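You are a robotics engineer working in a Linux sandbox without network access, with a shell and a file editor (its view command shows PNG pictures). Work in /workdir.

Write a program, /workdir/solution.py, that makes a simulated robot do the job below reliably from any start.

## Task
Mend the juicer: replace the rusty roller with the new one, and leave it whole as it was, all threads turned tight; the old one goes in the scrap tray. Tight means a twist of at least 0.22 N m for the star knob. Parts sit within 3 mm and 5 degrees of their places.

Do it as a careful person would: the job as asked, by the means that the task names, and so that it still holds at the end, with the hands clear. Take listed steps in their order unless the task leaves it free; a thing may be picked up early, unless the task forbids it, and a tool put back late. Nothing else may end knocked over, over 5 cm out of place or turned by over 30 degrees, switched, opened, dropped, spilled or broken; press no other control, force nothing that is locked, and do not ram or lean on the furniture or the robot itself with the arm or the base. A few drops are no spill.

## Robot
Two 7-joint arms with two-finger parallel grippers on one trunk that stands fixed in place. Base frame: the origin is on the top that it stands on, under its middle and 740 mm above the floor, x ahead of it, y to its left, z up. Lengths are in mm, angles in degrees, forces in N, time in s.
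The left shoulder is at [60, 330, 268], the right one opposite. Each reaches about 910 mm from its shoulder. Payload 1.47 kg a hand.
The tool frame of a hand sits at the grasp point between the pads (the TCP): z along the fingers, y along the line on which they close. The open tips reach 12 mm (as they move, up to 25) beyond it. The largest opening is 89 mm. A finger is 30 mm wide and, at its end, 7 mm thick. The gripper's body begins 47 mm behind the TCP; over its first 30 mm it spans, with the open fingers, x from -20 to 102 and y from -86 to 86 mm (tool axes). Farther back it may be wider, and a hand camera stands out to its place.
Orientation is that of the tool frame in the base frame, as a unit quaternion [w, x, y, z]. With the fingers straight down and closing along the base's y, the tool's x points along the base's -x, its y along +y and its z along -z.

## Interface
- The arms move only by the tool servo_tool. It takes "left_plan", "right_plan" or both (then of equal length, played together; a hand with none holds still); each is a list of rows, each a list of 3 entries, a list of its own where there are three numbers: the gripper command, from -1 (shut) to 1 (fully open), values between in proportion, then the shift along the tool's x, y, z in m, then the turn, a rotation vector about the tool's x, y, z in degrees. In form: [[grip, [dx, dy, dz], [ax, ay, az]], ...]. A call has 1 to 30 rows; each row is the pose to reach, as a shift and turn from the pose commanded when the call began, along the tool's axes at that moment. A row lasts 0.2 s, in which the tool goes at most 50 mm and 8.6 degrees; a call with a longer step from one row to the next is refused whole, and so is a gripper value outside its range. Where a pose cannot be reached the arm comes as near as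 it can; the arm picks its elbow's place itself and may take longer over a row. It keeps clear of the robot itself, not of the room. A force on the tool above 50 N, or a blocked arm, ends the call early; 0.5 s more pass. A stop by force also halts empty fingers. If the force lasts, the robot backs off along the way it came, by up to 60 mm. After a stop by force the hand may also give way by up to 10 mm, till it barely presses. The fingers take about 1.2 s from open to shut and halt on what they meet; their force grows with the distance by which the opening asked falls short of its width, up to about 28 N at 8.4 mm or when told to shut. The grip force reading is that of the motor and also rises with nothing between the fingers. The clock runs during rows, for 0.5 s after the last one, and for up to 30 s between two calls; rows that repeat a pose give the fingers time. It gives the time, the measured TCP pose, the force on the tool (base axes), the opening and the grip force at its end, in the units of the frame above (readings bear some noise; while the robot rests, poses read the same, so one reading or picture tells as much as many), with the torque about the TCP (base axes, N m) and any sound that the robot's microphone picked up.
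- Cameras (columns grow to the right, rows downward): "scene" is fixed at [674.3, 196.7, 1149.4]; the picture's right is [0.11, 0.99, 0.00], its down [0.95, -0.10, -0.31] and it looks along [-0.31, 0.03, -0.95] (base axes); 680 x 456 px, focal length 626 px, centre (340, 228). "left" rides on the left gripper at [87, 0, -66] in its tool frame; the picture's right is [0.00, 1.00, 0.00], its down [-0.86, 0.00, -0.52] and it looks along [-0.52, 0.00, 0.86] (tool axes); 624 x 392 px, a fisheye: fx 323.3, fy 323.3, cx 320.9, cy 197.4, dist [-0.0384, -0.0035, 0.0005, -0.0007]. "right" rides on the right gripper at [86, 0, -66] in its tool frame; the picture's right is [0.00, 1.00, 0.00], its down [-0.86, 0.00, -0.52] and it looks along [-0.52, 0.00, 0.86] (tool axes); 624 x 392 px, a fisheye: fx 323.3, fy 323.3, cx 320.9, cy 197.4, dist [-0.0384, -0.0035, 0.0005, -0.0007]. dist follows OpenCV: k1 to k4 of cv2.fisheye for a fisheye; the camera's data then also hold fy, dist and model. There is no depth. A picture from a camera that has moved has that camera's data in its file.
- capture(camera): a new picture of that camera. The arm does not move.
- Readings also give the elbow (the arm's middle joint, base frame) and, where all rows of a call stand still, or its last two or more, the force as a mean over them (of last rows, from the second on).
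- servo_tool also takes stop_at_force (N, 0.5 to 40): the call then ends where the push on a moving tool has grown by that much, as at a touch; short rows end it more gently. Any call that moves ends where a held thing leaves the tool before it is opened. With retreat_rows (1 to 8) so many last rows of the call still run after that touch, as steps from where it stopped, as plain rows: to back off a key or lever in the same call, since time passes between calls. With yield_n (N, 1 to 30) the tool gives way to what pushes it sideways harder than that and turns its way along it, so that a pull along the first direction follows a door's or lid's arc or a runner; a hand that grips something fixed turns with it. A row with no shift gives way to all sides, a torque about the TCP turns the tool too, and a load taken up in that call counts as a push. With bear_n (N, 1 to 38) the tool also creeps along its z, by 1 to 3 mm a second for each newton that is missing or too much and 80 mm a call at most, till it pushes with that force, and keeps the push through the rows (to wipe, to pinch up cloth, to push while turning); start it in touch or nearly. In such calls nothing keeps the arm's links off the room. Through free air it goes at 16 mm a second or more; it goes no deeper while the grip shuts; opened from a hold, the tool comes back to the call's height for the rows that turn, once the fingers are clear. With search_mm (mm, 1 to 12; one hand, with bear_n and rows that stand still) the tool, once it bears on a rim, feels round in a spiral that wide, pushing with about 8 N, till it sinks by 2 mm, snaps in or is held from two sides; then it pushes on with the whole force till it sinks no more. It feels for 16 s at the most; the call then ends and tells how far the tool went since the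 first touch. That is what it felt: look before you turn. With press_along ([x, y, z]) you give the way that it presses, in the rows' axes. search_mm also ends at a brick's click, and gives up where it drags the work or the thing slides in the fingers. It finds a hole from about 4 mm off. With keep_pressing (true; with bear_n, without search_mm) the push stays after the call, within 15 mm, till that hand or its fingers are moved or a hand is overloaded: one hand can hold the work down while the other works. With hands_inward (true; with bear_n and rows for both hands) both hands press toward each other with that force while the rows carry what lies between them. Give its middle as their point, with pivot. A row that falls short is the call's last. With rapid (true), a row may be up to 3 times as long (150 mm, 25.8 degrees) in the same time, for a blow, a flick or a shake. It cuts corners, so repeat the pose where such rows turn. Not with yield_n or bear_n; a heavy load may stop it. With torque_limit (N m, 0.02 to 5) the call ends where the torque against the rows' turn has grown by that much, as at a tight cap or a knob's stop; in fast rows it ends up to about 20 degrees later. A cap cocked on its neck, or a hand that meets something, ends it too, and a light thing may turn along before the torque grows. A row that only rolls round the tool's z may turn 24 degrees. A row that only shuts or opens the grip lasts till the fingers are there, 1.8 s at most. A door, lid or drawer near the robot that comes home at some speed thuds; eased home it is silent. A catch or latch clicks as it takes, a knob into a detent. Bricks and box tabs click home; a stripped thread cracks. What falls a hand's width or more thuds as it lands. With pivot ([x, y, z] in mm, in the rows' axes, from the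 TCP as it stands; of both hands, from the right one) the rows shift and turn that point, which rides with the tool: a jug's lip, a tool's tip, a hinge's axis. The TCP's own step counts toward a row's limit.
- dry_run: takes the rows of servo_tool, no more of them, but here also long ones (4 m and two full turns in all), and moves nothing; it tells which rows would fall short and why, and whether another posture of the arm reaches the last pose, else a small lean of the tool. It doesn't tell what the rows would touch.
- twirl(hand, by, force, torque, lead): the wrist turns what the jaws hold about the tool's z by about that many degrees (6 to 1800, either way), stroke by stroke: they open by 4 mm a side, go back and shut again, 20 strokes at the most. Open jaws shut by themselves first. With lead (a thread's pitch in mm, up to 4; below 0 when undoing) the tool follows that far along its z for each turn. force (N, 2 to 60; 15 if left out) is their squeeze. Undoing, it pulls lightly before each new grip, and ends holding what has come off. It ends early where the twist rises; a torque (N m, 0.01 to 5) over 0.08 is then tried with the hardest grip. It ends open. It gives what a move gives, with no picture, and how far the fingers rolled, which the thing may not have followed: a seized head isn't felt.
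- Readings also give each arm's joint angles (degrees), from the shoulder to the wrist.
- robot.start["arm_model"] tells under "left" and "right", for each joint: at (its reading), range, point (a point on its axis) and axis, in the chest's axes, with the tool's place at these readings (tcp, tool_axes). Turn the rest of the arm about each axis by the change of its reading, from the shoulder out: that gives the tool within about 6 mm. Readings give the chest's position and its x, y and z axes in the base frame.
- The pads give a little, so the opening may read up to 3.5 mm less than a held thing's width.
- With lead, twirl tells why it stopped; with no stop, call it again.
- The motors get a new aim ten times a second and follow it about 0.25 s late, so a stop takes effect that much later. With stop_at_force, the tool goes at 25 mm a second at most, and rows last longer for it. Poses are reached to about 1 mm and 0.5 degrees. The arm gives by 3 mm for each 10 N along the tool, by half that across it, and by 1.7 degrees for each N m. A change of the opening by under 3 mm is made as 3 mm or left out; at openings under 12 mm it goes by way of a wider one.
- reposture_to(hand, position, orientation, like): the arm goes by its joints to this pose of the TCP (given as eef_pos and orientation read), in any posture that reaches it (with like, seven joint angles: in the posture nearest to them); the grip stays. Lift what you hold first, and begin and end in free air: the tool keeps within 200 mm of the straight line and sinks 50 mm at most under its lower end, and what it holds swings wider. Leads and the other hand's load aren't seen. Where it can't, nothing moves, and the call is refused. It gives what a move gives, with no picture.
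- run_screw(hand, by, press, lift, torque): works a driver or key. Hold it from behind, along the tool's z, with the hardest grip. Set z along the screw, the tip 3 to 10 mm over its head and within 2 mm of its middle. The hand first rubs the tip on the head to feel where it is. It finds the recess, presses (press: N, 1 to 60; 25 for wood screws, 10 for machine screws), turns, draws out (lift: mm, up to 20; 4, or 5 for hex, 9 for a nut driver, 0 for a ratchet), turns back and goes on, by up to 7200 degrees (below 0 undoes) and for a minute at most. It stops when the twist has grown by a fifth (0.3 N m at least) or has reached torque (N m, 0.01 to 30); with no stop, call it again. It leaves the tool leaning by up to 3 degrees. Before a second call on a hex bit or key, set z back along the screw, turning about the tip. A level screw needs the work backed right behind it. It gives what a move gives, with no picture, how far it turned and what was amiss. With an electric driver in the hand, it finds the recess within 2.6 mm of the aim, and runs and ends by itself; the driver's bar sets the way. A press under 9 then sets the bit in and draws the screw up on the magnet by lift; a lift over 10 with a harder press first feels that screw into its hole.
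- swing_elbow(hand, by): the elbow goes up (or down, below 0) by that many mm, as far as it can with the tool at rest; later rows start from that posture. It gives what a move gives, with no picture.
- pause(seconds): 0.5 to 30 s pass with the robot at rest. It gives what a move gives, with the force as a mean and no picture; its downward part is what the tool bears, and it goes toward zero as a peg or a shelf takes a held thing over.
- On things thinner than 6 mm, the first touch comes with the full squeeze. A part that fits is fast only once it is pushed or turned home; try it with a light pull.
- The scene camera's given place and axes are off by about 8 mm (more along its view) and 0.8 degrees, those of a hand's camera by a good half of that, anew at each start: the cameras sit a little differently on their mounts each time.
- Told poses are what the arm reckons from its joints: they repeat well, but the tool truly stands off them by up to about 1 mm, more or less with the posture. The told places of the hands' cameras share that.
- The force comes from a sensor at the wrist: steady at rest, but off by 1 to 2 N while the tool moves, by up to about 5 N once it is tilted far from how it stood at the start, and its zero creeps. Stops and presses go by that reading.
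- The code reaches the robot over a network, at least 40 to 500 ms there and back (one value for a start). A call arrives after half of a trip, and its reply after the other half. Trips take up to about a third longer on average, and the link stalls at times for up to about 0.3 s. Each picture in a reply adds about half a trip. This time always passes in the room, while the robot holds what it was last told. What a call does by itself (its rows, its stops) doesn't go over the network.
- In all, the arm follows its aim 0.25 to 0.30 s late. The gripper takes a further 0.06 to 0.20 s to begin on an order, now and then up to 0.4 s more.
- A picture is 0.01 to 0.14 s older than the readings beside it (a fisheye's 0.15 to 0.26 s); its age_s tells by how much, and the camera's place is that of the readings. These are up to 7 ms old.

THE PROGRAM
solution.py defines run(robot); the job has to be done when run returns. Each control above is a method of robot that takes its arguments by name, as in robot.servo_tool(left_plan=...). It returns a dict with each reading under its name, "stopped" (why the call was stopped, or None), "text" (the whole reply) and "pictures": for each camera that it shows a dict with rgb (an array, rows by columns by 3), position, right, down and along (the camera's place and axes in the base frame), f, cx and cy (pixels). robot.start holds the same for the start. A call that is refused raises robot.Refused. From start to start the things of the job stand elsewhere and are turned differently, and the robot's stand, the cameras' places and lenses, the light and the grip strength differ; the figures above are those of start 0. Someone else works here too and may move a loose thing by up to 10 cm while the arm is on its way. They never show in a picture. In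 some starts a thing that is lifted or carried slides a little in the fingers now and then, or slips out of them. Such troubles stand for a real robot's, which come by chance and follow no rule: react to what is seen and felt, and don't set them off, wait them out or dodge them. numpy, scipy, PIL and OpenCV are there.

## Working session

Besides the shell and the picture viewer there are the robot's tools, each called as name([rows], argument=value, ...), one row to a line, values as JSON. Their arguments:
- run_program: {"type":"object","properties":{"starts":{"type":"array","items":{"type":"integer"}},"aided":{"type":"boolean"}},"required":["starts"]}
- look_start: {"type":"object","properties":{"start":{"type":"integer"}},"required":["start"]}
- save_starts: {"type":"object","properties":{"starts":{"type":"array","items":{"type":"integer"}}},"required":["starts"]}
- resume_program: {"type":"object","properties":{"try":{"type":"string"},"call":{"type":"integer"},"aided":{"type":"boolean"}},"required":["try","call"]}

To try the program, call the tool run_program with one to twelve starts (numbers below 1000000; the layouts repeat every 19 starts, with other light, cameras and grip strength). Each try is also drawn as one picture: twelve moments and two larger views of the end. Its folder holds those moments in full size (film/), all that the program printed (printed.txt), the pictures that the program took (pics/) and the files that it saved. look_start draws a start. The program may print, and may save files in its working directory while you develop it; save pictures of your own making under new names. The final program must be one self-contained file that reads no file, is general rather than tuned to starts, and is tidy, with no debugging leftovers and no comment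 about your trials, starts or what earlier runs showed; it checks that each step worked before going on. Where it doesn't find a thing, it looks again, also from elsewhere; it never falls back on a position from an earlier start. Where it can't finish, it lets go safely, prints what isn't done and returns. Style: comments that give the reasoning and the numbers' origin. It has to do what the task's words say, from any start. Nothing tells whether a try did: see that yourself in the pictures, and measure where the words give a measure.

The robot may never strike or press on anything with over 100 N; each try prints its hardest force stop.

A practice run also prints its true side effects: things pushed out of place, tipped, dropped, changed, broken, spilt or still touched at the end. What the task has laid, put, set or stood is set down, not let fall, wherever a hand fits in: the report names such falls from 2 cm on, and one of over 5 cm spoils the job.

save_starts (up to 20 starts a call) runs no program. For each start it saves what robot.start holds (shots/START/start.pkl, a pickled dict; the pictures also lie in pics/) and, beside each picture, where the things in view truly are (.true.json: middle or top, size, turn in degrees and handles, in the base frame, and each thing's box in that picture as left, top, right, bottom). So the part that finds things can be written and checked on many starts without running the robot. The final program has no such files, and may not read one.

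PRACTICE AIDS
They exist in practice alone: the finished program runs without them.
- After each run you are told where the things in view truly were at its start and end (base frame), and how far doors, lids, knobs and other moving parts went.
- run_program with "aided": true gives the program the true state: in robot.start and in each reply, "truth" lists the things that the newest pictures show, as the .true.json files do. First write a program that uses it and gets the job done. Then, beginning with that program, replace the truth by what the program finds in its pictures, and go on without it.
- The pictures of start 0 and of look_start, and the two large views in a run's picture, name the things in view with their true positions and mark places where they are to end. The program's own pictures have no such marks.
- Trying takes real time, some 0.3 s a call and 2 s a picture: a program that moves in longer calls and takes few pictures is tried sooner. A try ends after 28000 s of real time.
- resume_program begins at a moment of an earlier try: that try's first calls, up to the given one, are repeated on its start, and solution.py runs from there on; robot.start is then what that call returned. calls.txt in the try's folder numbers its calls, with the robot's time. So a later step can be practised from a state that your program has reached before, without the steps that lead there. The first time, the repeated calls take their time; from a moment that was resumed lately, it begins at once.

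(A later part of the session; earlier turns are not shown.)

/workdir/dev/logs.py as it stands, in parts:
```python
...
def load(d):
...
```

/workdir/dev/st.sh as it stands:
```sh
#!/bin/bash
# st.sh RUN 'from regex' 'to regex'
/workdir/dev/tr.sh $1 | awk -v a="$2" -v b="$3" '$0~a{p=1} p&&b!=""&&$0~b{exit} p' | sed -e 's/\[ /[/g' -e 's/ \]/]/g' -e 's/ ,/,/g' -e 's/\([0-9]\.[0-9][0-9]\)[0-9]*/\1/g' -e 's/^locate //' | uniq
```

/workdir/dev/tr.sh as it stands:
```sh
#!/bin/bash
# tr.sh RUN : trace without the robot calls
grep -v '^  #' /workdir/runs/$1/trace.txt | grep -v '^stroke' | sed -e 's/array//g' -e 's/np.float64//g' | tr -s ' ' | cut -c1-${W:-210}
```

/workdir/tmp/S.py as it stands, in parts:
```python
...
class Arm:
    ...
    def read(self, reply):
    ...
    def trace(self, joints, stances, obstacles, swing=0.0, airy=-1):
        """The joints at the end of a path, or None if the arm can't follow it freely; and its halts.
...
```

```bash
cd /workdir && cat > tmp/s11.py <<'EOF'
import re,glob,pickle,numpy as np
out=[]
for d in sorted(glob.glob('runs/03[0-9]_start*')):
    tr=open(d+'/trace.txt').read(); ns=[int(x) for x in re.findall(r'#(\d+) .*put_on/let_go/grip',tr)]
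    if not ns: continue
    f=open(d+'/log.pkl','rb'); L=[]
    for n in range(max(ns)+2): name,k,rep,tag=pickle.load(f); rep.pop('pictures',None); L.append((k,rep))
    for n in ns:
        h='left' if 'left_plan' in L[n][0] else 'right'; row=[]
        for m in (n-2,n-1,n,n+1):
            rep=L[m][1]; p=np.array(rep[h+'_eef_pos']); p0=np.array(L[n][1][h+'_eef_pos'])
            t=min([t for t in rep['truth'] if t['name']=='star knob'],key=lambda t:np.linalg.norm(t['centre']-p0+(0,0,15)))
            row.append((round(p[2],1),np.array(t['centre']),t['tilt'],rep.get(h+'_mean force',rep[h+'_ft_force'])[2]))
        out.append((row[1][0],f"{d[5:]} tcp {row[1][0]} knob z {[r[1][2] for r in row]} tilt {[r[2] for r in row[1:3]]} dxy {(row[2][1]-row[1][1])[:2]} Fz {[r[3] for r in row[:3]]} {L[n-1][1]['stopped'][:16] if L[n-1][1]['stopped'] else ''}"))
out.sort()
for o in out[::3]+out[-8:]: print(o[1].replace('np.float64',''))
EOF
python3 tmp/s11.py | cut -c1-190
```

```text
030_start26 tcp 167.6 knob z [(160.0), (152.0), (152.0), (152.0)] tilt [0, 0] dxy [0. 0.] Fz [-0.3, 0.9, 0.14] stopped in row 6
032_start312 tcp 167.8 knob z [(160.0), (152.0), (152.0), (152.0)] tilt [0, 0] dxy [0. 0.] Fz [-0.47, 0.3, -0.12] stopped in row 5
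032_start301 tcp 167.9 knob z [(160.0), (152.0), (152.0), (152.0)] tilt [0, 0] dxy [0. 0.] Fz [-0.34, 0.6, 0.04] stopped in row 6
030_start242 tcp 168.0 knob z [(161.0), (152.0), (152.0), (152.0)] tilt [0, 0] dxy [0. 0.] Fz [-0.6, 0.2, -0.1] stopped in row 6
032_start304 tcp 168.0 knob z [(152.0), (152.0), (152.0), (152.0)] tilt [1, 0] dxy [0. 0.] Fz [8.35, 0.7, 0.26] stopped in row 3
032_start307 tcp 168.1 knob z [(160.0), (152.0), (152.0), (152.0)] tilt [0, 0] dxy [0. 0.] Fz [-0.61, 0.7, 0.26] stopped in row 6
030_start272 tcp 168.2 knob z [(160.0), (152.0), (152.0), (152.0)] tilt [0, 0] dxy [0. 0.] Fz [-0.08, 0.6, 0.3] stopped in row 5
032_start314 tcp 168.3 knob z [(160.0), (152.0), (152.0), (152.0)] tilt [0, 0] dxy [0. 0.] Fz [-0.61, 0.1, -0.12] stopped in row 6
032_start315 tcp 168.5 knob z [(160.0), (152.0), (152.0), (152.0)] tilt [0, 0] dxy [0. 0.] Fz [-0.41, 0.4, 0.11] stopped in row 5
031_start258 tcp 168.8 knob z [(159.0), (152.0), (152.0), (152.0)] tilt [0, 0] dxy [0. 0.] Fz [-0.41, -1.0, -0.08] stopped in row 5
032_start307 tcp 169.6 knob z [(160.0), (154.0), (152.0), (152.0)] tilt [0, 0] dxy [0. 1.] Fz [-0.2, 0.1, 0.02] stopped in row 5
030_start63 tcp 170.3 knob z [(159.0), (154.0), (152.0), (152.0)] tilt [0, 0] dxy [ 0. -1.] Fz [-0.05, 0.4, 0.15] stopped in row 4
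032_start300 tcp 170.6 knob z [(160.0), (154.0), (152.0), (152.0)] tilt [0, 0] dxy [0. 0.] Fz [-0.21, -0.5, -0.21] stopped in row 5
032_start306 tcp 170.8 knob z [(160.0), (155.0), (152.0), (152.0)] tilt [0, 0] dxy [-1.  1.] Fz [-0.14, 0.0, -0.07] stopped in row 4
032_start306 tcp 170.9 knob z [(160.0), (155.0), (152.0), (152.0)] tilt [0, 0] dxy [-1.  0.] Fz [-0.21, -0.4, -0.08] stopped in row 5
030_start28 tcp 171.1 knob z [(160.0), (155.0), (152.0), (152.0)] tilt [0, 0] dxy [-1.  0.] Fz [0.01, -0.1, 0.28] stopped in row 5
032_start300 tcp 171.3 knob z [(160.0), (155.0), (152.0), (152.0)] tilt [0, 0] dxy [-1.  0.] Fz [-0.25, 0.4, -0.06] stopped in row 5
032_start306 tcp 170.9 knob z [(160.0), (155.0), (152.0), (152.0)] tilt [0, 0] dxy [-1.  0.] Fz [-0.21, -0.4, -0.08] stopped in row 5
032_start317 tcp 171.0 knob z [(160.0), (155.0), (152.0), (152.0)] tilt [0, 0] dxy [-1. -1.] Fz [-0.07, 0.6, 0.45] stopped in row 5
030_start26 tcp 171.1 knob z [(160.0), (155.0), (152.0), (152.0)] tilt [0, 0] dxy [-1.  0.] Fz [-0.15, 0.4, 0.18] stopped in row 5
030_start28 tcp 171.1 knob z [(160.0), (155.0), (152.0), (152.0)] tilt [0, 0] dxy [-1.  0.] Fz [0.01, -0.1, 0.28] stopped in row 5
030_start36 tcp 171.2 knob z [(160.0), (155.0), (152.0), (152.0)] tilt [0, 0] dxy [0. 0.] Fz [-0.78, -0.3, -0.41] stopped in row 4
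030_start36 tcp 171.3 knob z [(160.0), (155.0), (152.0), (152.0)] tilt [0, 0] dxy [-1. -1.] Fz [-0.51, -0.2, -0.31] stopped in row 5
032_start300 tcp 171.3 knob z [(160.0), (155.0), (152.0), (152.0)] tilt [0, 0] dxy [-1.  0.] Fz [-0.25, 0.4, -0.06] stopped in row 5
032_start317 tcp 181.4 knob z [(152.0), (152.0), (152.0), (152.0)] tilt [0, 0] dxy [0. 0.] Fz [8.72, 0.7, 0.39] stopped in row 2
```

```bash
cd /workdir && dev/st.sh 032_start300 "STEP putting the rusty" "STEP fitting" | cut -c1-170; grep -n "lay_in_tray/touch_down" runs/032_start300/trace.txt | cut -c1-260; echo; dev/st.sh 032_start315 "STEP putting the cheek" "STEP tightening the first" | cut -c1-170;  awk '/STEP putting the cheek/{p=1} /STEP tightening/{p=0} p' runs/032_start315/trace.txt | grep -B8 -A3 "TROUBLE" | cut -c1-300
```

```text
STEP putting the rusty roller in the scrap tray
scrap tray 2 4 [0.57, 0.57, 0.27, 0.22] (([-257.86, 16.05, 0.]), ([0., 0., 1.]), 179.9) 5.7 
rusty roller 1 1 [0.83] (([23.82, -13.94, 82.]), ([0., 0., 1.]), -30.0) 0.5 err [0.1 0.2 -0.] rusty tilt 0
rusty roller 1 1 [0.78] (([24.53, -13.95, 82.]), ([0., 0., 1.]), -30.0) 0.7 err [-0.4 -0.3 -0.] rusty tilt 0
grip rusty roller [7.57 0. 31.97] [-0.18 0. -0.98]
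 held err [0.49 -0.32 -0.09] tilt 0 slant 10.1
scrap tray 1 1 [0.7] (([-259.23, 20.24, 0.]), ([0., 0., 1.]), -179.9) 4.4 
tray touch -inf [45.02 30.] 17
TROUBLE the tray's floor was not felt ['scrap', 'lay_in_tray']
scrap tray 2 4 [0.63, 0.62, 0.29, 0.07] (([-258.39, 16.19, 0.]), ([0., 0., 1.]), -179.9) 4.1 
scrap tray 1 2 [0.7, 0.0] (([-259.25, 20.07, 0.]), ([0., 0., 1.]), -179.9) 4.0 
tray touch -inf [45.16 30.] 17
TROUBLE the tray's floor was not felt ['scrap', 'lay_in_tray']
in hand rusty roller [0. 0. -6.14] 0.74 | [0.37 0.01 1.11] [0.1 -4.77 0.] 0.98
 held err [-0.04 0.58 1.04] tilt 5 slant 14.9
in hand rusty roller [0. 0. -0.39] 0.88 | [-0.26 -0.1 -0.81] [0.04 0.1 -0.03] 0.97
 held err [-0.62 0. 1.1] tilt 0 slant 14.9
depth 2.50 [0.05 0.51 2.5]
scrap tray 2 4 [0.55, 0.55, 0.28, 0.24] (([-257.94, 16.07, 0.]), ([0., 0., 1.]), -179.9) 4.2 
rusty roller 1 4 [0.8, 0.52, 0.15, 0.13] (([218.82, 18.2, 65.]), ([0., 0., 1.]), 134.7) 2.4 err [0.2 1.4 -1.] rusty tilt 0
rusty roller 1 4 [0.59, 0.48, 0.22, 0.19] (([219.34, 18.51, 65.]), ([0., 0., 1.]), 134.7) 0.6 err [0. 0.8 -1.] rusty tilt 0
grip rusty roller [-0.21 0. 33.] [0. 0. -1.]
 held err [0.75 0.48 -1.] tilt 0 slant -0.0
scrap tray 1 1 [0.72] (([-259.32, 20.11, 0.]), ([0., 0., 1.]), 179.9) 4.3 
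tray touch -2.38 [45.18 30.] 21
swung [-2.3 -1.2 9.3] [0.55 -0.87 4.78]
scrap tray 2 4 [0.56, 0.55, 0.27, 0.18] (([-258.74, 16.16, 0.]), ([0., 0., 1.]), -180.0) 4.0 
rusty roller 2 21 [0.95, 0.95, 0.94, 0.81, 0.81] (([-253.84, 16.52, 26.79]), ([1., 0., 0.]), 78.6) 6.6 err [0.6 1.3 0.8] rusty tilt 90
243:  #235  t=524.0 scrap/lay_in_tray/touch_down/feel l n=20 {'stop_at_force': 4.0} p=[434.9 427.4  73.7] h=44.9 ti=30.4 F=[-0.3  -0.77 -1.51] T=[-0.04 -0.04 -0.01] op=43.6 gf=27.3 q=[ 10  -4 -27 156 -86  16 110]
264:  #256  t=562.1 scrap/lay_in_tray/touch_down/feel l n=20 {'stop_at_force': 4.0} p=[435.4 427.   73.7] h=45.1 ti=30.4 F=[-0.15  0.12 -2.26] T=[0.06 0.03 0.08] op=43.6 gf=27.3 q=[  8  -4 -24 155 -86  16 110]
319:  #309  t=664.4 scrap/lay_in_tray/touch_down/feel l n=20 {'stop_at_force': 4.0} p=[443.4 435.6  85.9] h=45.3 ti=30.1 F=[-0.1 -0.1 -3.7] T=[-0.08  0.1   0.05] op=43.6 gf=27.6 q=[ 20  -6 -37 155 -80  18 103] STOP stopped in row 18 (left hand): the force on t

STEP putting the cheek plate back
cheek plate 1 5 [0.91, 0.33, 0.24, 0.06, 0.05] (([-440.58, 159.95, 0.]), ([0., 0., 1.]), -0.2) 0.3 err [0.6 0.7 -0.] green tilt 0
cheek plate 1 5 [0.89, 0.53, 0.15, 0.11, 0.0] (([-494.61, 116.49, 0.]), ([0., 0., 1.]), -0.1) 69.3 err [-0.3 0. 0.] green tilt 0
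cheek plate 1 5 [0.88, 0.07, 0.05, 0.04, 0.04] (([-494.54, 116.49, 0.]), ([0., 0., 1.]), -0.0) 0.1 err [-0.3 0. -0.] green tilt 0
cheek plate 1 5 [0.92, 0.88, 0.08, 0.07, 0.05] (([-495.02, 116.52, 0.]), ([0., 0., 1.]), 0.0) 0.5 err [-0.6 0.4 -0.] green tilt 0
grip cheek plate [0.54 6.5 49.56] [-0. -0.01 -1.]
 held err [0.68 1.27 -0.01] tilt 0 slant 0.1
TROUBLE the cheek plate can't be brought to its place ['refit_plate']
in hand cheek plate [0. 0. -4.03] 0.79 | [0.75 -0.19 -4.1] [-0.04 -0.1 0.38] 0.94
 held err [1.39 0.91 0.07] tilt 0 slant 0.1
in hand cheek plate [0. 0. 0.04] 0.82 | [0.47 -0.28 -0.19] [0.01 -0.21 0.37] 0.93
 held err [1.2 0.9 0.71] tilt 0 slant 0.1
depth 0.25 [-0.2 0.21 0.25]
cheek plate 1 1 [0.91] (([0.2, 0.28, 123.]), ([0., 0., 1.]), 0.4) 0.3 err [0.3 0.6 -0.] green tilt 0
  #289  t=533.0 take/reach_for/descend/feel r n=8 {'stop_at_force': 5.0} p=[ 47.5 110.5  77. ] h=-45.0 ti=0.1 F=[-0.15  0.47 -0.07] T=[-0.14 -0.06  0.  ] op=35.6 gf=0.0 q=[ 86   9   6 134  -2  37 138]
  #290 capture {'camera': 'right'} take/reach_for/descend/look
locate cheek plate 1 5 [0.92, 0.88, 0.08, 0.07, 0.05] (array([-495.02,  116.52,    0.  ]), array([0., 0., 1.]), 0.0) 0.5 err [-0.6  0.4 -0. ] green  tilt 0
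  #291  t=535.9 take/reach_for/descend/feel r n=8 {'stop_at_force': 5.0} p=[ 46.6 111.3  49.5] h=-44.7 ti=-0.1 F=[ 0.03  0.55 -0.34] T=[-0.07 -0.02  0.  ] op=35.6 gf=0.1 q=[ 86  13   6 135  -3  32 138]
  #292  t=537.4 refit_plate/take/pick_up/grip r n=1  p=[ 46.9 111.5  49.6] h=-44.7 ti=-0.1 F=[ 0.31  0.73 -0.09] T=[-0.03  0.03 -0.04] op=14.0 gf=28.1 q=[ 86  12   6 135  -3  32 138]
grip cheek plate [ 0.54  6.5  49.56] [-0.   -0.01 -1.  ]
   held err [ 0.68  1.27 -0.01] tilt 0 slant 0.1
  #293  t=540.1 take/pick_up/lift/feel r n=10 {'stop_at_force': 18.0} p=[ 46.9 111.2  89.5] h=-44.6 ti=-0.1 F=[ 0.48  0.22 -4.35] T=[-0.05  0.05 -0.01] op=14.0 gf=28.2 q=[ 85   7   6 134  -2  39 138]
TROUBLE the cheek plate can't be brought to its place ['refit_plate']
  #294  t=547.4 recover/feel r n=20 {'stop_at_force': 25.0} p=[ 46.9 111.2 189.2] h=-44.6 ti=-0.1 F=[-0.2  0.1 -4.3] T=[-0.02 -0.03  0.  ] op=14.0 gf=27.6 q=[ 84  -3   8 127   0  56 136]
  #295  t=549.9 recover/feel r n=9 {'stop_at_force': 25.0} p=[ 47.  111.1 224.1] h=-44.6 ti=-0.1 F=[ 0.27  0.28 -4.34] T=[-0.08  0.02 -0.02] op=14.0 gf=27.5 q=[ 84  -5   8 124   1  62 136]
  #297  t=554.9 insert/go_above/travel/move r n=20  p=[ 254.3 -221.   223.4] h=-44.6 ti=-0.1 F=[-0.1  0.5 -4.2] T=[-0.09 -0.02  0.01] op=14.0 gf=28.1 q=[ 61 -59 -25 158 -21  80  97]
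```

```bash
cd /workdir; ls; wc -l src/*.py; cat src/t_job.py
```

```text
MUJOCO_LOG.TXT
build.py
dev
pics
runs
shots
solution.py
src
start0
tmp
trace.txt
    31 src/0_head.py
   172 src/a_geometry.py
    77 src/b_things.py
   280 src/f_vision.py
    69 src/k_kin.py
   413 src/m_arm.py
   270 src/p_parts.py
   239 src/r_bench.py
   645 src/t_job.py
  2196 total


# ---------------------------------------------------------------------------
# Handling: taking a part, and leaving it somewhere
# ---------------------------------------------------------------------------

class Handling(Bench):
    botched = ()  # the grasps that have failed since something was last picked up

    def reach_for(self, part, suits=None, rough=False):
        """Brings the open hand round a part; False if no grasp will do."""
        arm, part.rough = self.arm, rough
        for attempt in range(6):
            if part.pose is None:
                self.seek(part)
            arm.jaws = part.opening
            grasps = part.rough_grasps(arm) if rough else part.grasps(arm)
            grasps.sort(key=lambda grasp: sum(alike(grasp, other) for other in self.botched))
            grasp = arm.go_above(grasps, part.rise, self.solids(), part.opening, suits)
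            if grasp is None:
                return False
            # If it was found again twice, the close views that miss it are just poor ones.
            if self.descend(part, grasp, attempt > 1):
                return True
            arm.feel(raised(arm.at, grasp[2] + part.rise - arm.at[2]), 15.0)
        raise Trouble(f"the hand could not get round the {part.name}")

    def descend(self, part, grasp, trusting):
        """Comes down in two steps and looks before each, since someone may move the part meanwhile."""
        planned = part.pose
        for height in (part.rise / 2, 0):
            if not self.locate(part, [self.look()]) and not trusting:
                part.lose(planned.p)
                return False
            shift, swivel = part.pose.p - planned.p, part.swivel(planned)
            if np.linalg.norm(shift) > 6 or abs(swivel) > 8:
                return False
            if self.arm.feel(raised(grasp, height) + (*shift, swivel, 0), 5.0):
                self.botched += (grasp,)
                part.lose(planned.p)
                return False
        return True

    def pick_up(self, part):
        """Grips and lifts; the pads bring a loose thing to their middle."""
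        arm, opening, seated = self.arm, part.opening, part.in_place
        if seated and part.grip is None:
            part.home = part.pose
        arm.grip(0.0)
        if not part.fills(arm.opening):
            self.botched += (arm.at,)
            arm.grip(opening)
            part.lose(part.pose.p)
            raise Trouble(f"the fingers did not shut on the {part.name}")
        self.hold(part)
        if part.rough:
            # It may lie under an edge, so it is first drawn toward where there is most room.
            ways = [arm.at + (*15 * level(angle)[:2], 2, 0, 0) for angle in range(0, 360, 30)]
            arm.feel(ways[arm.gaps(ways, self.things()).argmax()], 10.0)
        # A roller leaves the juicer above its neighbours' pins.
        self.lift(135 if seated and isinstance(part, Roller) else 40)
        self.botched = ()

    def take(self, part):
        if self.held is not part:
            if not (self.reach_for(part) or self.reach_for(part, rough=True) or self.fetch(part) and self.reach_for(part)):
                raise Stuck(part)
            self.pick_up(part)

    def fetch(self, part):
        """Has the other arm bring a part out from where this one can't get at it, as by its own foot."""
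        def has_room(rough):
            part.rough = rough
            grasps = [grasp for grasp in (part.rough_grasps if rough else part.grasps)(helper) if helper.spans([grasp])]
            return grasps and helper.gaps(grasps, obstacles, part.opening).max() >= ROOM_TO_GRIP

        helper, obstacles = self.idle, self.scenery() + self.arm.column()
        if helper is self.main or not (has_room(False) or has_room(True)):
            return False
        self.hand_over(part.pose.p)
        helper.unwind(self.solids())
        views = self.look_down_on(part.pose.p, (180, 240, 300), (-70, 0, 70, -120, 120), 3)
        if not views:
            raise Stuck(part)
        self.calibrate(views, part.looks(), part.pose, (3, 3, 3, 0, 0, 0), self.solids(part, seen=True))
        self.move_into_open(part)
        self.hand_over(self.juicer.p)
        return True

    def move_into_open(self, part):
        """Lays a part where it can be taken better."""
        self.take(part)
        self.put_down()

    def hold(self, part):
        grip = part.taken(self.arm.pose.inverse() * part.pose)
        self.held, part.pose, self.arm.load_width = part, None, self.arm.opening
        self.set_grip(grip.shifted((0, -grip((0, HANDLE_Y * (part is self.plate), part.middle))[1], 0)))
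        dbg("grip", part.name, part.grip.p, part.grip.R[:, 2])
        dbg_held(self)  # DEV

    def set_grip(self, grip):
        self.held.grip, self.arm.load = grip, placed(self.held.model, grip)

    def check_grip(self):
        """Measures how the thing sits in the fingers now.

        Its weight may have pulled it down between the pads. One view can hardly tell that from a
        slide sideways or a turn, so these are believed only where they fit clearly better.
        """
        arm, part = self.arm, self.held
        self.robot.tag = "held"  # DEV
        view = self.look()
        self.robot.tag = ""  # DEV
        view.fingers = placed(finger_solids(arm.opening), arm.pose)
        pose, frame = arm.pose * part.grip, upright(arm.pose((0, 0, 12)), heading_of(arm.pose))
        model, scenery = placed(part.looks(), frame.inverse() * pose), self.solids(seen=True)
        sunk, turned = (fit([view], model, frame, slack, scenery, (16, 12, 8, 5, 3, 2))
                        for slack in ((0, 0, 8, 0, 0, 0), (3, 0.5, 8, 0.5, 5, 1)))
        moved, share = turned if turned[1] > sunk[1] + 0.2 else sunk
        dbg("in hand", part.name, frame.local(sunk[0].p), round(sunk[1], 2), "|", frame.local(turned[0].p), turn_vector(frame.R.T @ turned[0].R), round(turned[1], 2))
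        if share > part.sure:
            self.set_grip(arm.pose.inverse() * moved * frame.inverse() * pose)
        dbg_held(self)  # DEV

    def let_go(self, pose):
        """Opens by 6 mm a side and rises clear; the part should then have this pose."""
        arm, part = self.arm, self.held
        part.pose, self.held, arm.load = pose, None, []
        arm.grip(part.width + 13)
        self.lift(part.rise)

    def lift(self, by):
        """Straight up; 18 N is over three times the heaviest part's weight."""
        if self.arm.feel(raised(self.arm.at, by), 18.0):
            raise Trouble("something caught on the way up")

    @staticmethod
    def resting(part, grip, place, heading, lean=0):
        """The stance in which a held part stands with its foot at this place, or lies on it."""
        tilt = wrap(lean - slant(grip))
        pose = hand_pose((0, 0, 0), heading, tilt) * grip
        under = pose((0, 0, part.foot))
        if lean:
            under = (*pose((0, 0, part.middle))[:2], lowest(placed(part.model, pose)))
        return stance(place - under, heading, tilt)

    def plate_heading(self, yaw):
        """The heading that gives the held plate this yaw."""
        plate = self.plate
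        return yaw - (pose_of(self.resting(plate, plate.grip, np.zeros(3), 0.0)) * plate.grip).yaw

    def free_spots(self, part):
        """Frames on the bench with room for the part, near the juicer but not crowded, the best first."""
        arm = self.arm
        things = self.things(part) + arm.column()
        if part is not self.plate and self.plate.in_place:
            # The plate is the hardest to find room for, so its spot is kept free.
            things += [solid for spot in itertools.islice(self.free_spots(self.plate), 1) for solid in placed(PLATE, spot)]
        # The hand will need room round the new roller and the block.
        things += [post(*other.pose.p[:2], 75, (0, 100), "unsure") for other in (self.new, self.block)
                   if other.pose is not None and other is not part]
        grid = self.juicer([(x, y, 0) for x in range(-440, 441, 20) for y in range(-240, 361, 20)])
        reach, own = (np.linalg.norm((grid - foot)[:, :2], axis=1) for foot in (self.main.foot, arm.foot))
        best_reach = 370 if isinstance(part, Roller) else np.clip(reach, 260, 480)
        # A knob belongs beyond its own end of the juicer, so that it isn't carried along the gap under the bed.
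        near = self.juicer.p + 2 * ((part.home or self.juicer).p - self.juicer.p)
        cost = np.linalg.norm((grid - near)[:, :2], axis=1) + 3 * np.abs(reach - best_reach)
        discs, spots = np.array(part.footprint, float), []
        for yaw in (0, 45, -45, 90, -90) if part is self.plate else (0,):
            centres = grid[:, None] + upright((0, 0, 0), self.juicer.yaw + yaw)(discs * (1, 1, 0))
            room = np.min([clearance(things, centres + z * UP, discs[:, 2]) for z in (10, 60, 110, 250)], (0, 2))
            room = np.minimum(room, (self.juicer.local(centres)[..., 1] - discs[:, 2]).min(1) - BENCH[1][0] - 30)
            spots += [(cost[i] + 4 * max(70 - room[i], 0) + abs(yaw), i, yaw)
                      for i in np.flatnonzero((room > 15) & (reach > 215) & (reach < 600) & (own < 640))]
        ring = np.array([(0.0, 0.0, 0.0)] + [0.7 * level(angle) for angle in range(0, 360, 60)])
        outline, offered = np.vstack([(x, y, 0) + radius * ring for x, y, radius in discs]), []
        for _, i, yaw in sorted(spots):
            if all(np.linalg.norm(grid[i] - place) > 45 or yaw != other for place, other in offered):
                offered.append((grid[i], yaw))
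                spot = upright(grid[i], self.juicer.yaw + yaw)
                if self.bare(spot(outline), self.views).mean() > 0.8:
                    yield spot

    def parking_stances(self, leans):
        """Ways to leave the held part on the bench."""
        arm, part = self.arm, self.held
        for lean, spot in itertools.product(leans, itertools.islice(self.free_spots(part), 25)):
            if part is self.plate:
                headings = [self.plate_heading(spot.yaw)]
            elif lean or abs(slant(part.grip)) > 25:
                # Across the arm's reach, a tilted hand can come from either side.
                headings = [arm.outward(spot.p) + by for by in (90, -90, 45, -45, 0)]
            else:
                headings = arm.headings(spot.p, 45)
            for heading in headings:
                goal = self.resting(part, part.grip, spot.p, heading, lean)
                # A knob that is held by the pads' corners has to drop its last few mm.
                drop = max(0.0, 3 - arm.gaps([goal], placed(ROOM[:1], self.juicer), part.width, [])[0])
                if drop < 9:
                    yield raised(goal, drop)

    def park(self):
        """Sets the held part down on a free piece of the bench: upright, else lying, else as it is held."""
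        arm, part = self.arm, self.held

        def leads_on(goal, joints):
            """What is left lying should lie so that the next grip can stand it up."""
            left = copy.copy(part)
            left.pose = pose_of(goal) * part.grip
            return left.standing or any(arm.approaches(
                left.grasps(arm)[:part.righting], part.rise, self.solids(), left.opening, [],
                start=raised(goal, 45), joints=joints))

        proper = [] if part.rough else list(self.parking_stances(part.leans))
        anyhow = self.parking_stances([slant(part.grip) + tilt for tilt in (0, 25, -25)])
        for stances, suits in ((proper, leads_on), (proper, None), (anyhow, None)):
            goal = arm.go_above(stances, 45, self.solids(), part.width + 13, suits)
            if goal is not None:
                break
        else:
            raise Trouble(f"there is no room to put the {part.name} down")
        # It may have sunk in the fingers by a centimetre or more.
        height = arm.touch_down(goal, 4.0, 20.0)
        dbg("parked", part.name, height, goal[3:])
        if not -8 < height < 20:
            self.felt.append(post(*arm.pose.p[:2], 25, (0, np.clip(height, 1, 25)), "unsure"))
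            raise Trouble(f"the {part.name} did not come to rest on the bench")
        pose = pose_of(arm.at) * part.grip
        pose = pose.shifted(-lowest(placed(part.model, pose)) * UP)
        self.let_go(upright(pose.p * (1, 1, 0), pose.yaw) if pose.R[2, 2] > 0.98 else pose)
        if not (self.locate(part, [self.look()]) if part.standing else self.inspect(part)):
            part.lose(pose.p)

    def insert(self, seat, headings, rise, lead):
        """Lowers the held part till its foot is at the seat; False if the hand can't get there.

        It enters its hole over the last lead mm. On the rim it would stop by that much too high.
        """
        arm, part = self.arm, self.held
        goals = [self.resting(part, part.grip, seat, heading) for heading in headings]
        goal = None if part.rough else arm.go_above(goals, rise, self.solids(), part.width + 13)
        if goal is None:
            return False
        for height in (rise, lead + 8):
            if height < rise and arm.feel(raised(goal, height), 5.0):
                raise Trouble(f"the {part.name} met something above its place")
            self.check_grip()
            goal = self.resting(part, part.grip, seat, self.plate_heading(part.home.yaw) if part is self.plate else goal[3])
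        arm.feel(raised(goal, lead + 3), 5.0)
        height = arm.touch_down(goal, 7.0, lead + 3)
        dbg("depth", height, arm.pose.p - goal[:3])
        if height > part.play:
            arm.call(arm.rows([arm.aim] * 3), arm.aim, bear_n=12, search_mm=5)
            height = arm.touch_down(raised(arm.at, goal[2] - arm.at[2]), 7.0, lead)
            dbg("searched", height, arm.pose.p - goal[:3])
        if abs(height) > part.play:
            raise Trouble(f"the {part.name} did not go into its place")
        return True

    def stand_in_block(self):
        """Leaves the held roller upright in the block's hole, if the hand can."""
        part = self.held
        if not self.insert(self.hole, self.arm.headings(self.hole), 50, PIN):
            return False
        self.let_go(upright(self.hole - part.foot * UP))
        return True

    @property
    def hole(self):
        return self.block.pose((0, 0, BLOCK_TOP - PIN))

    def put_down(self):
        if not (isinstance(self.held, Roller) and self.stand_in_block()):
            self.park()

    def recover(self, trouble):
        """Gets the hand back into free air, and notes a part that has fallen."""
        arm, part = self.arm, self.held
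        if isinstance(trouble, Lost) and part:
            part.lose(arm.pose.p)
            self.held, arm.load = None, []
< truncated lines 305-340 >
...knob.opening)
        first, last = (low, high)[::way]
        if first:
            arm.roll(first, 0.0)
        arm.move(stance((*knob.home.p[:2], knob.pose.p[2] + KNOB_GRIP), arm.at[3]))
        return last - first

    def unscrew(self, knob):
        """Turns the knob anticlockwise till a pull of 4 mm brings it along.

        While the thread holds, that pull takes 5 N or more.
        """
        arm, turned = self.arm, 0
        if knob.grip is None:
            knob.home = upright((*knob.pose.p[:2], knob.home.p[2]))
        while turned < 2 * 360 * THREAD:
            angle = self.wind_back(knob, 1)
            if angle < 30:
                break
            free, arm.jaws = arm.force[2], 0.0
            arm.roll(angle, angle / 360, pull=4.0)
            turned += angle
            knob.pose = knob.home.shifted(min(THREAD, knob.pose.p[2] - knob.home.p[2] + angle / 360) * UP)
            dbg("stroke", angle, turned, "pull", arm.force[2] - free)
            if abs(arm.opening - knob.width) > 4:
                knob.lose(knob.home.p)
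                break
            if arm.force[2] - free > -2 and knob.pose.p[2] > knob.home.p[2] + THREAD / 3:
                knob.pose = upright((*knob.home.p[:2], arm.pose.p[2] - KNOB_GRIP))
                self.hold(knob)
                self.lift(25)
                return
            arm.grip(knob.opening - 4)
        raise Trouble("a star knob does not come off")

    def stand_up(self, knob):
        """A fallen knob needs a quarter turn or two, and first a move if it lies badly."""
        for _ in range(5):
            if self.held is knob:
                self.park()
            if knob.pose is None:
                self.seek(knob)
            if knob.in_place or knob.standing and knob.pose.p[2] < 3:
                return
            self.take(knob)
        raise Trouble("a star knob could not be stood up")

    def gather(self, knob):
        """A knob that lies out of reach on the bench can wait; there may be more room round it later."""
        try:
            self.stand_up(knob)
        except Stuck:
            if knob.pose.p[2] > BED_TOP:
                raise

    def take_off(self, knob):
        for _ in range(3):
            self.gather(knob)
            if not knob.in_place:
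                return
            if not self.reach_for(knob):
                raise Trouble("a star knob is out of reach")
            if knob.in_place:
                self.unscrew(knob)
        raise Trouble("a star knob is still on its stud")

    def put_on(self, knob):
        """Sets the knob on its stud, where the thread begins."""
        if self.held is not knob:
            self.stand_up(knob)
        if not knob.in_place:
            self.take(knob)
            start = knob.home.shifted(THREAD * UP)
            if not self.insert(start.p, self.arm.headings(start.p), 30, STUD_TOP - KNOB_SEAT - THREAD):
                raise Trouble("a star knob can't be brought to its stud")
            self.let_go(start)

    def screw_on(self, knob):
        """Runs the knob down till it is snug, and has the robot tighten it.

        The twist is 0.05 N m on the free thread and then rises by 0.017 for each degree.
        The last strokes are slower, as the stop comes 0.3 s late.
        """
        arm = self.arm
        self.put_on(knob)
        if not (self.reach_for(knob) and knob.in_place):
            raise Trouble("a star knob did not stay on its stud")
        for _ in range(int(2 * 360 * THREAD / 90)):
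            angle, gap = self.wind_back(knob, -1), knob.pose.p[2] - knob.home.p[2]
            arm.grip(0.0)
            if abs(arm.opening - knob.width) > 4:
                knob.lose(knob.home.p)
                break
            # The hand leads the thread by 0.7 mm, a push of about 3 N that makes it catch.
            snug = arm.roll(angle, angle / 360 - 0.7, 23 if gap > 2 else 11, torque_limit=0.12)
            knob.pose = knob.home.shifted(max(0.0, gap + angle / 360) * UP)
            dbg("on", angle, gap, snug, arm.force, arm.torque)
            arm.grip(knob.opening - 4)
            if snug and self.tighten(knob):
                self.lift(knob.rise)
                knob.pose = knob.home
                if self.locate(knob, [self.look()]) and knob.in_place:
                    return
                knob.lose(knob.home.p)
                break
        raise Trouble("a star knob did not get tight")

    def tighten(self, knob):
        """0.4 N m leaves a good margin over the 0.22 asked, and is about half of what the pads can pass on."""
        arm = self.arm
        low, high = arm.roll_range(self.solids(knob), knob.opening)
        arm.roll(min(high, (low + high) / 2 + 30), 0.0)
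        stopped = arm.order("twirl", hand=arm.hand, by=60, force=28, torque=0.4, lead=1.0)
        dbg("twirl", stopped, low, high, heading_of(arm.aim), heading_of(arm.pose))
        arm.aim = arm.pose
        arm.grip(knob.opening)
        return "torque asked" in (stopped or "")

    def lift_plate(self):
        self.take(self.plate)
        self.park()

    def refit_plate(self):
        plate = self.plate
        for knob in self.knobs if self.held is not plate else ():
            self.gather(knob)
        self.take(plate)
        if not self.insert(plate.home.p, [self.plate_heading(plate.home.yaw)], 45, STUD_TOP - PLATE_SEAT + 1):
            raise Trouble("the cheek plate can't be brought to its place")
        self.let_go(plate.home)
        self.confirm(plate)

    def confirm(self, part):
        """Sees that a part has stayed in its place in the juicer."""
        if not (self.locate(part, [self.look()]) and part.in_place or self.inspect(part) and part.in_place):
            part.lose(part.home.p)
            raise Trouble(f"the {part.name} is not in its place")

    def find_tray(self):
        tray = self.tray
        views = [] if tray.pose is None else self.look_down_on(tray.pose.p, (230, 280, 330), (-40, 40, 0), 2)
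        if not (views and self.locate(tray, views)):
            tray.lose(self.juicer.p if tray.pose is None else tray.pose.p)
            self.seek(tray)
        return views

    def swings(self, grip):
        """Paths that set a held roller's lower pin on the tray's floor and swing round it till it lies.

        The roller pivots between the pads, so the hand keeps its tilt. With each path come the roller's leans.
        """
        tray, pad = self.tray.pose, np.array([0.0, 0.0, 14.0])
        for skew, side, way, held in itertools.product((0, 15, -15, 30, -30), (0, 180), (1, -1), (grip, grip * HALF_TURN)):
            along = level(tray.yaw + side + skew)
            heading, hangs = bearing(way * along), slant(held)
            length = (pad - held((0, 0, self.old.foot))) @ held.R[:, 2]
            for tilt in (way * 90 - hangs, way * 30, way * 18, way * 42, -way * 18, -way * 30):
                first = way * (hangs + tilt)
                if -40 < tilt < 58 and 15 <= first <= 90.1:
                    path, leans = [], np.radians(np.linspace(first, 90, int(90.1 - first) // 3 + 1))
                    for cos, sin in zip(np.cos(leans), np.sin(leans)):
                        # It rests on the pin's rounded end, and at last on the body's rim.
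                        height = max(length * cos + 4 * sin, (length - PIN) * cos + 22 * sin)
                        point = tray((0, 0, 4)) + (60 - length * sin) * along + height * UP
                        path.append(stance(hand_pose(point, heading, tilt)(-pad), heading, tilt))
                    yield path, way * leans

    def free_swings(self, grip, **state):
        """Those swings that the arm can get to, follow and rise from."""
        arm, obstacles = self.arm, self.solids(self.old)
        for path, leans in self.swings(grip):
            clear = [raised(path[-1], by) for by in (25, 50, 80)]
            if (arm.spans(path) and arm.gaps(path + clear, obstacles, 57, []).min() > 2 and arm.route(
                    raised(path[0], 50), obstacles, path[::5] + [path[-1], clear[-1]], opening=self.old.width,
                    load=placed(self.old.model, grip), **state)):
                yield path, leans

    def lay_in_tray(self):
        arm, part, tray, self.laid = self.arm, self.held, self.tray, False
        for _ in range(3):
            planned = tray.pose
            for path, leans in self.free_swings(part.grip):
                if arm.travel(raised(path[0], 50), self.solids(), path[::5] + [path[-1], raised(path[-1], 80)]):
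                    break
            else:
                raise Trouble("the scrap tray is out of reach")
            if not self.locate(tray, [self.look()]):
                self.find_tray()
            if np.linalg.norm(tray.pose.p - planned.p) < 8 and abs(wrap(2 * (tray.pose.yaw - planned.yaw))) < 16:
                break
        else:
            raise Trouble("the scrap tray does not stay in one place")
        sunk = arm.touch_down(path[0], 4.0, 20.0)
        dbg("tray touch", sunk, path[0][3:], len(path))
        if not -8 < sunk < 25:
            raise Trouble("the tray's floor was not felt")
        # A roller that has sunk in the fingers swings on a longer arm.
        longer, along = sunk / max(math.cos(leans[0]), 0.5), level(path[0][3])
        path = [five + (*longer * (math.cos(lean) * UP - (math.sin(lean) - math.sin(leans[0])) * along), 0, 0)
                for five, lean in zip(path, leans)]
        arm.play(path[1:], stop_at_force=20)
        dbg("swung", arm.force, arm.pose.p - path[-1][:3])
        if len(path) > 1 and arm.pose.p[2] > path[-1][2] + 12:
            raise Trouble("the rusty roller did not lie down in the tray")
        self.laid = True
        self.let_go(pointing(tray.pose((0, 0, 26)), along))

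    def scrap(self):
        """A roller that has fallen into the tray is taken up again and laid there, if it can be."""
        part = self.old

        def leads_to_tray(grasp, joints):
            grip = part.taken(pose_of(grasp).inverse() * part.pose)
            return part.in_place or any(self.free_swings(grip, start=raised(grasp, 40), joints=joints))

        self.find_tray()
        for _ in range(2):
            if self.held is not part and not (self.laid and self.tray.holds(part)):
                if self.reach_for(part, leads_to_tray):
                    self.pick_up(part)
                elif not self.tray.holds(part):
                    self.move_into_open(part)
        if self.held is part:
            self.lay_in_tray()
        self.check_tray()

    def check_tray(self):
        part, views = self.old, self.find_tray()
        if not (views and self.locate(part, views)):
            part.lose(self.tray.pose.p)
            self.seek(part)
        if not self.tray.holds(part):
            raise Trouble("the rusty roller is not in the scrap tray")

    def fit_new_roller(self):
        """Straight into the juicer if it can be held nearly upright, else by way of the block."""
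        arm, part = self.arm, self.new
        part.home = self.old.home
        bush, sides = part.home((0, 0, part.foot)), part.ring_headings(arm)

        def leads_to(seat, headings, rise, steepest):
            def suits(grasp, joints):
                grip = part.taken(pose_of(grasp).inverse() * part.pose)
                goals = [self.resting(part, grip, seat, heading) for heading in headings]
                return abs(slant(grip)) < steepest and any(arm.approaches(
                    goals, rise, self.solids(part), part.width + 13, placed(part.model, grip),
                    start=raised(grasp, 40), joints=joints))
            return suits

        for _ in range(5):
            if self.held is not part:
                if not self.reach_for(part, leads_to(bush, sides, 135, 26)):
                    if not self.reach_for(part, leads_to(self.hole, arm.headings(self.hole, 30), 50, 59)):
                        self.move_into_open(part)
                        continue
                self.pick_up(part)
            if abs(slant(part.grip)) < 30 and self.insert(bush, sides, 135, PIN):
                self.let_go(part.home)
                return self.confirm(part)
            self.put_down()
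        raise Trouble("the new roller can't be brought to its place")

    def insist(self, step):
        """Tries a step up to nine times. A grip that has failed twice is given up for a new one."""
        failures = []
        while True:
            try:
                if failures:
                    self.recover(failures[-1])
                if self.held and (len(failures) in (2, 4, 6) or self.held.rough):
                    self.put_down()
                return step()
            except Trouble as trouble:
                dbg("TROUBLE", trouble, [f.name for f in _tb.extract_tb(trouble.__traceback__)][1:])
                failures.append(trouble)
                if len(failures) == 9:
                    raise

    def leave_rusty_roller(self):
        """Someone may have been at the tray meanwhile."""
        try:
            self.check_tray()
        except Trouble:
            self.scrap()

    def steps(self):
        first, second = self.knobs
        return [("finding the juicer and its parts", self.survey),
                ("taking off the first star knob", lambda: self.take_off(first)),
                ("taking off the second star knob", lambda: self.take_off(second)),
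                ("lifting off the cheek plate", self.lift_plate),
                ("putting the rusty roller in the scrap tray", self.scrap),
                ("fitting the new roller", self.fit_new_roller),
                ("putting the cheek plate back", self.refit_plate),
                ("tightening the first star knob", lambda: self.screw_on(first)),
                ("tightening the second star knob", lambda: self.screw_on(second)),
                ("seeing that the rusty roller is still in the tray", self.leave_rusty_roller)]

    def give_up(self, trouble):
        """Leaves nothing in the hand; where no proper place is to be had, it is set down on what is below."""
        for leave in (self.put_down, self.set_down_here):
            try:
                self.recover(trouble)
                if self.held:
                    leave()
            except Trouble as further:
                trouble = further

    def set_down_here(self):
        self.arm.feel(raised(self.arm.at, -self.arm.at[2]), 5.0)
        self.let_go(None)


def run(robot):
    robot = Recorder(robot)  # DEV
    job = Job(robot)
    steps = job.steps()
    for index, (_, step) in enumerate(steps):
        dbg("STEP", _)
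        try:
            job.insist(step)
        except Trouble as trouble:
            job.give_up(trouble)
            print(f"Stopped, because {trouble}. Not done: {'; '.join(name for name, _ in steps[index:])}.")
            dbg("GAVE UP", trouble)
            return
    print("The juicer is mended, and the rusty roller is in the scrap tray.")
    dbg("DONE")
```

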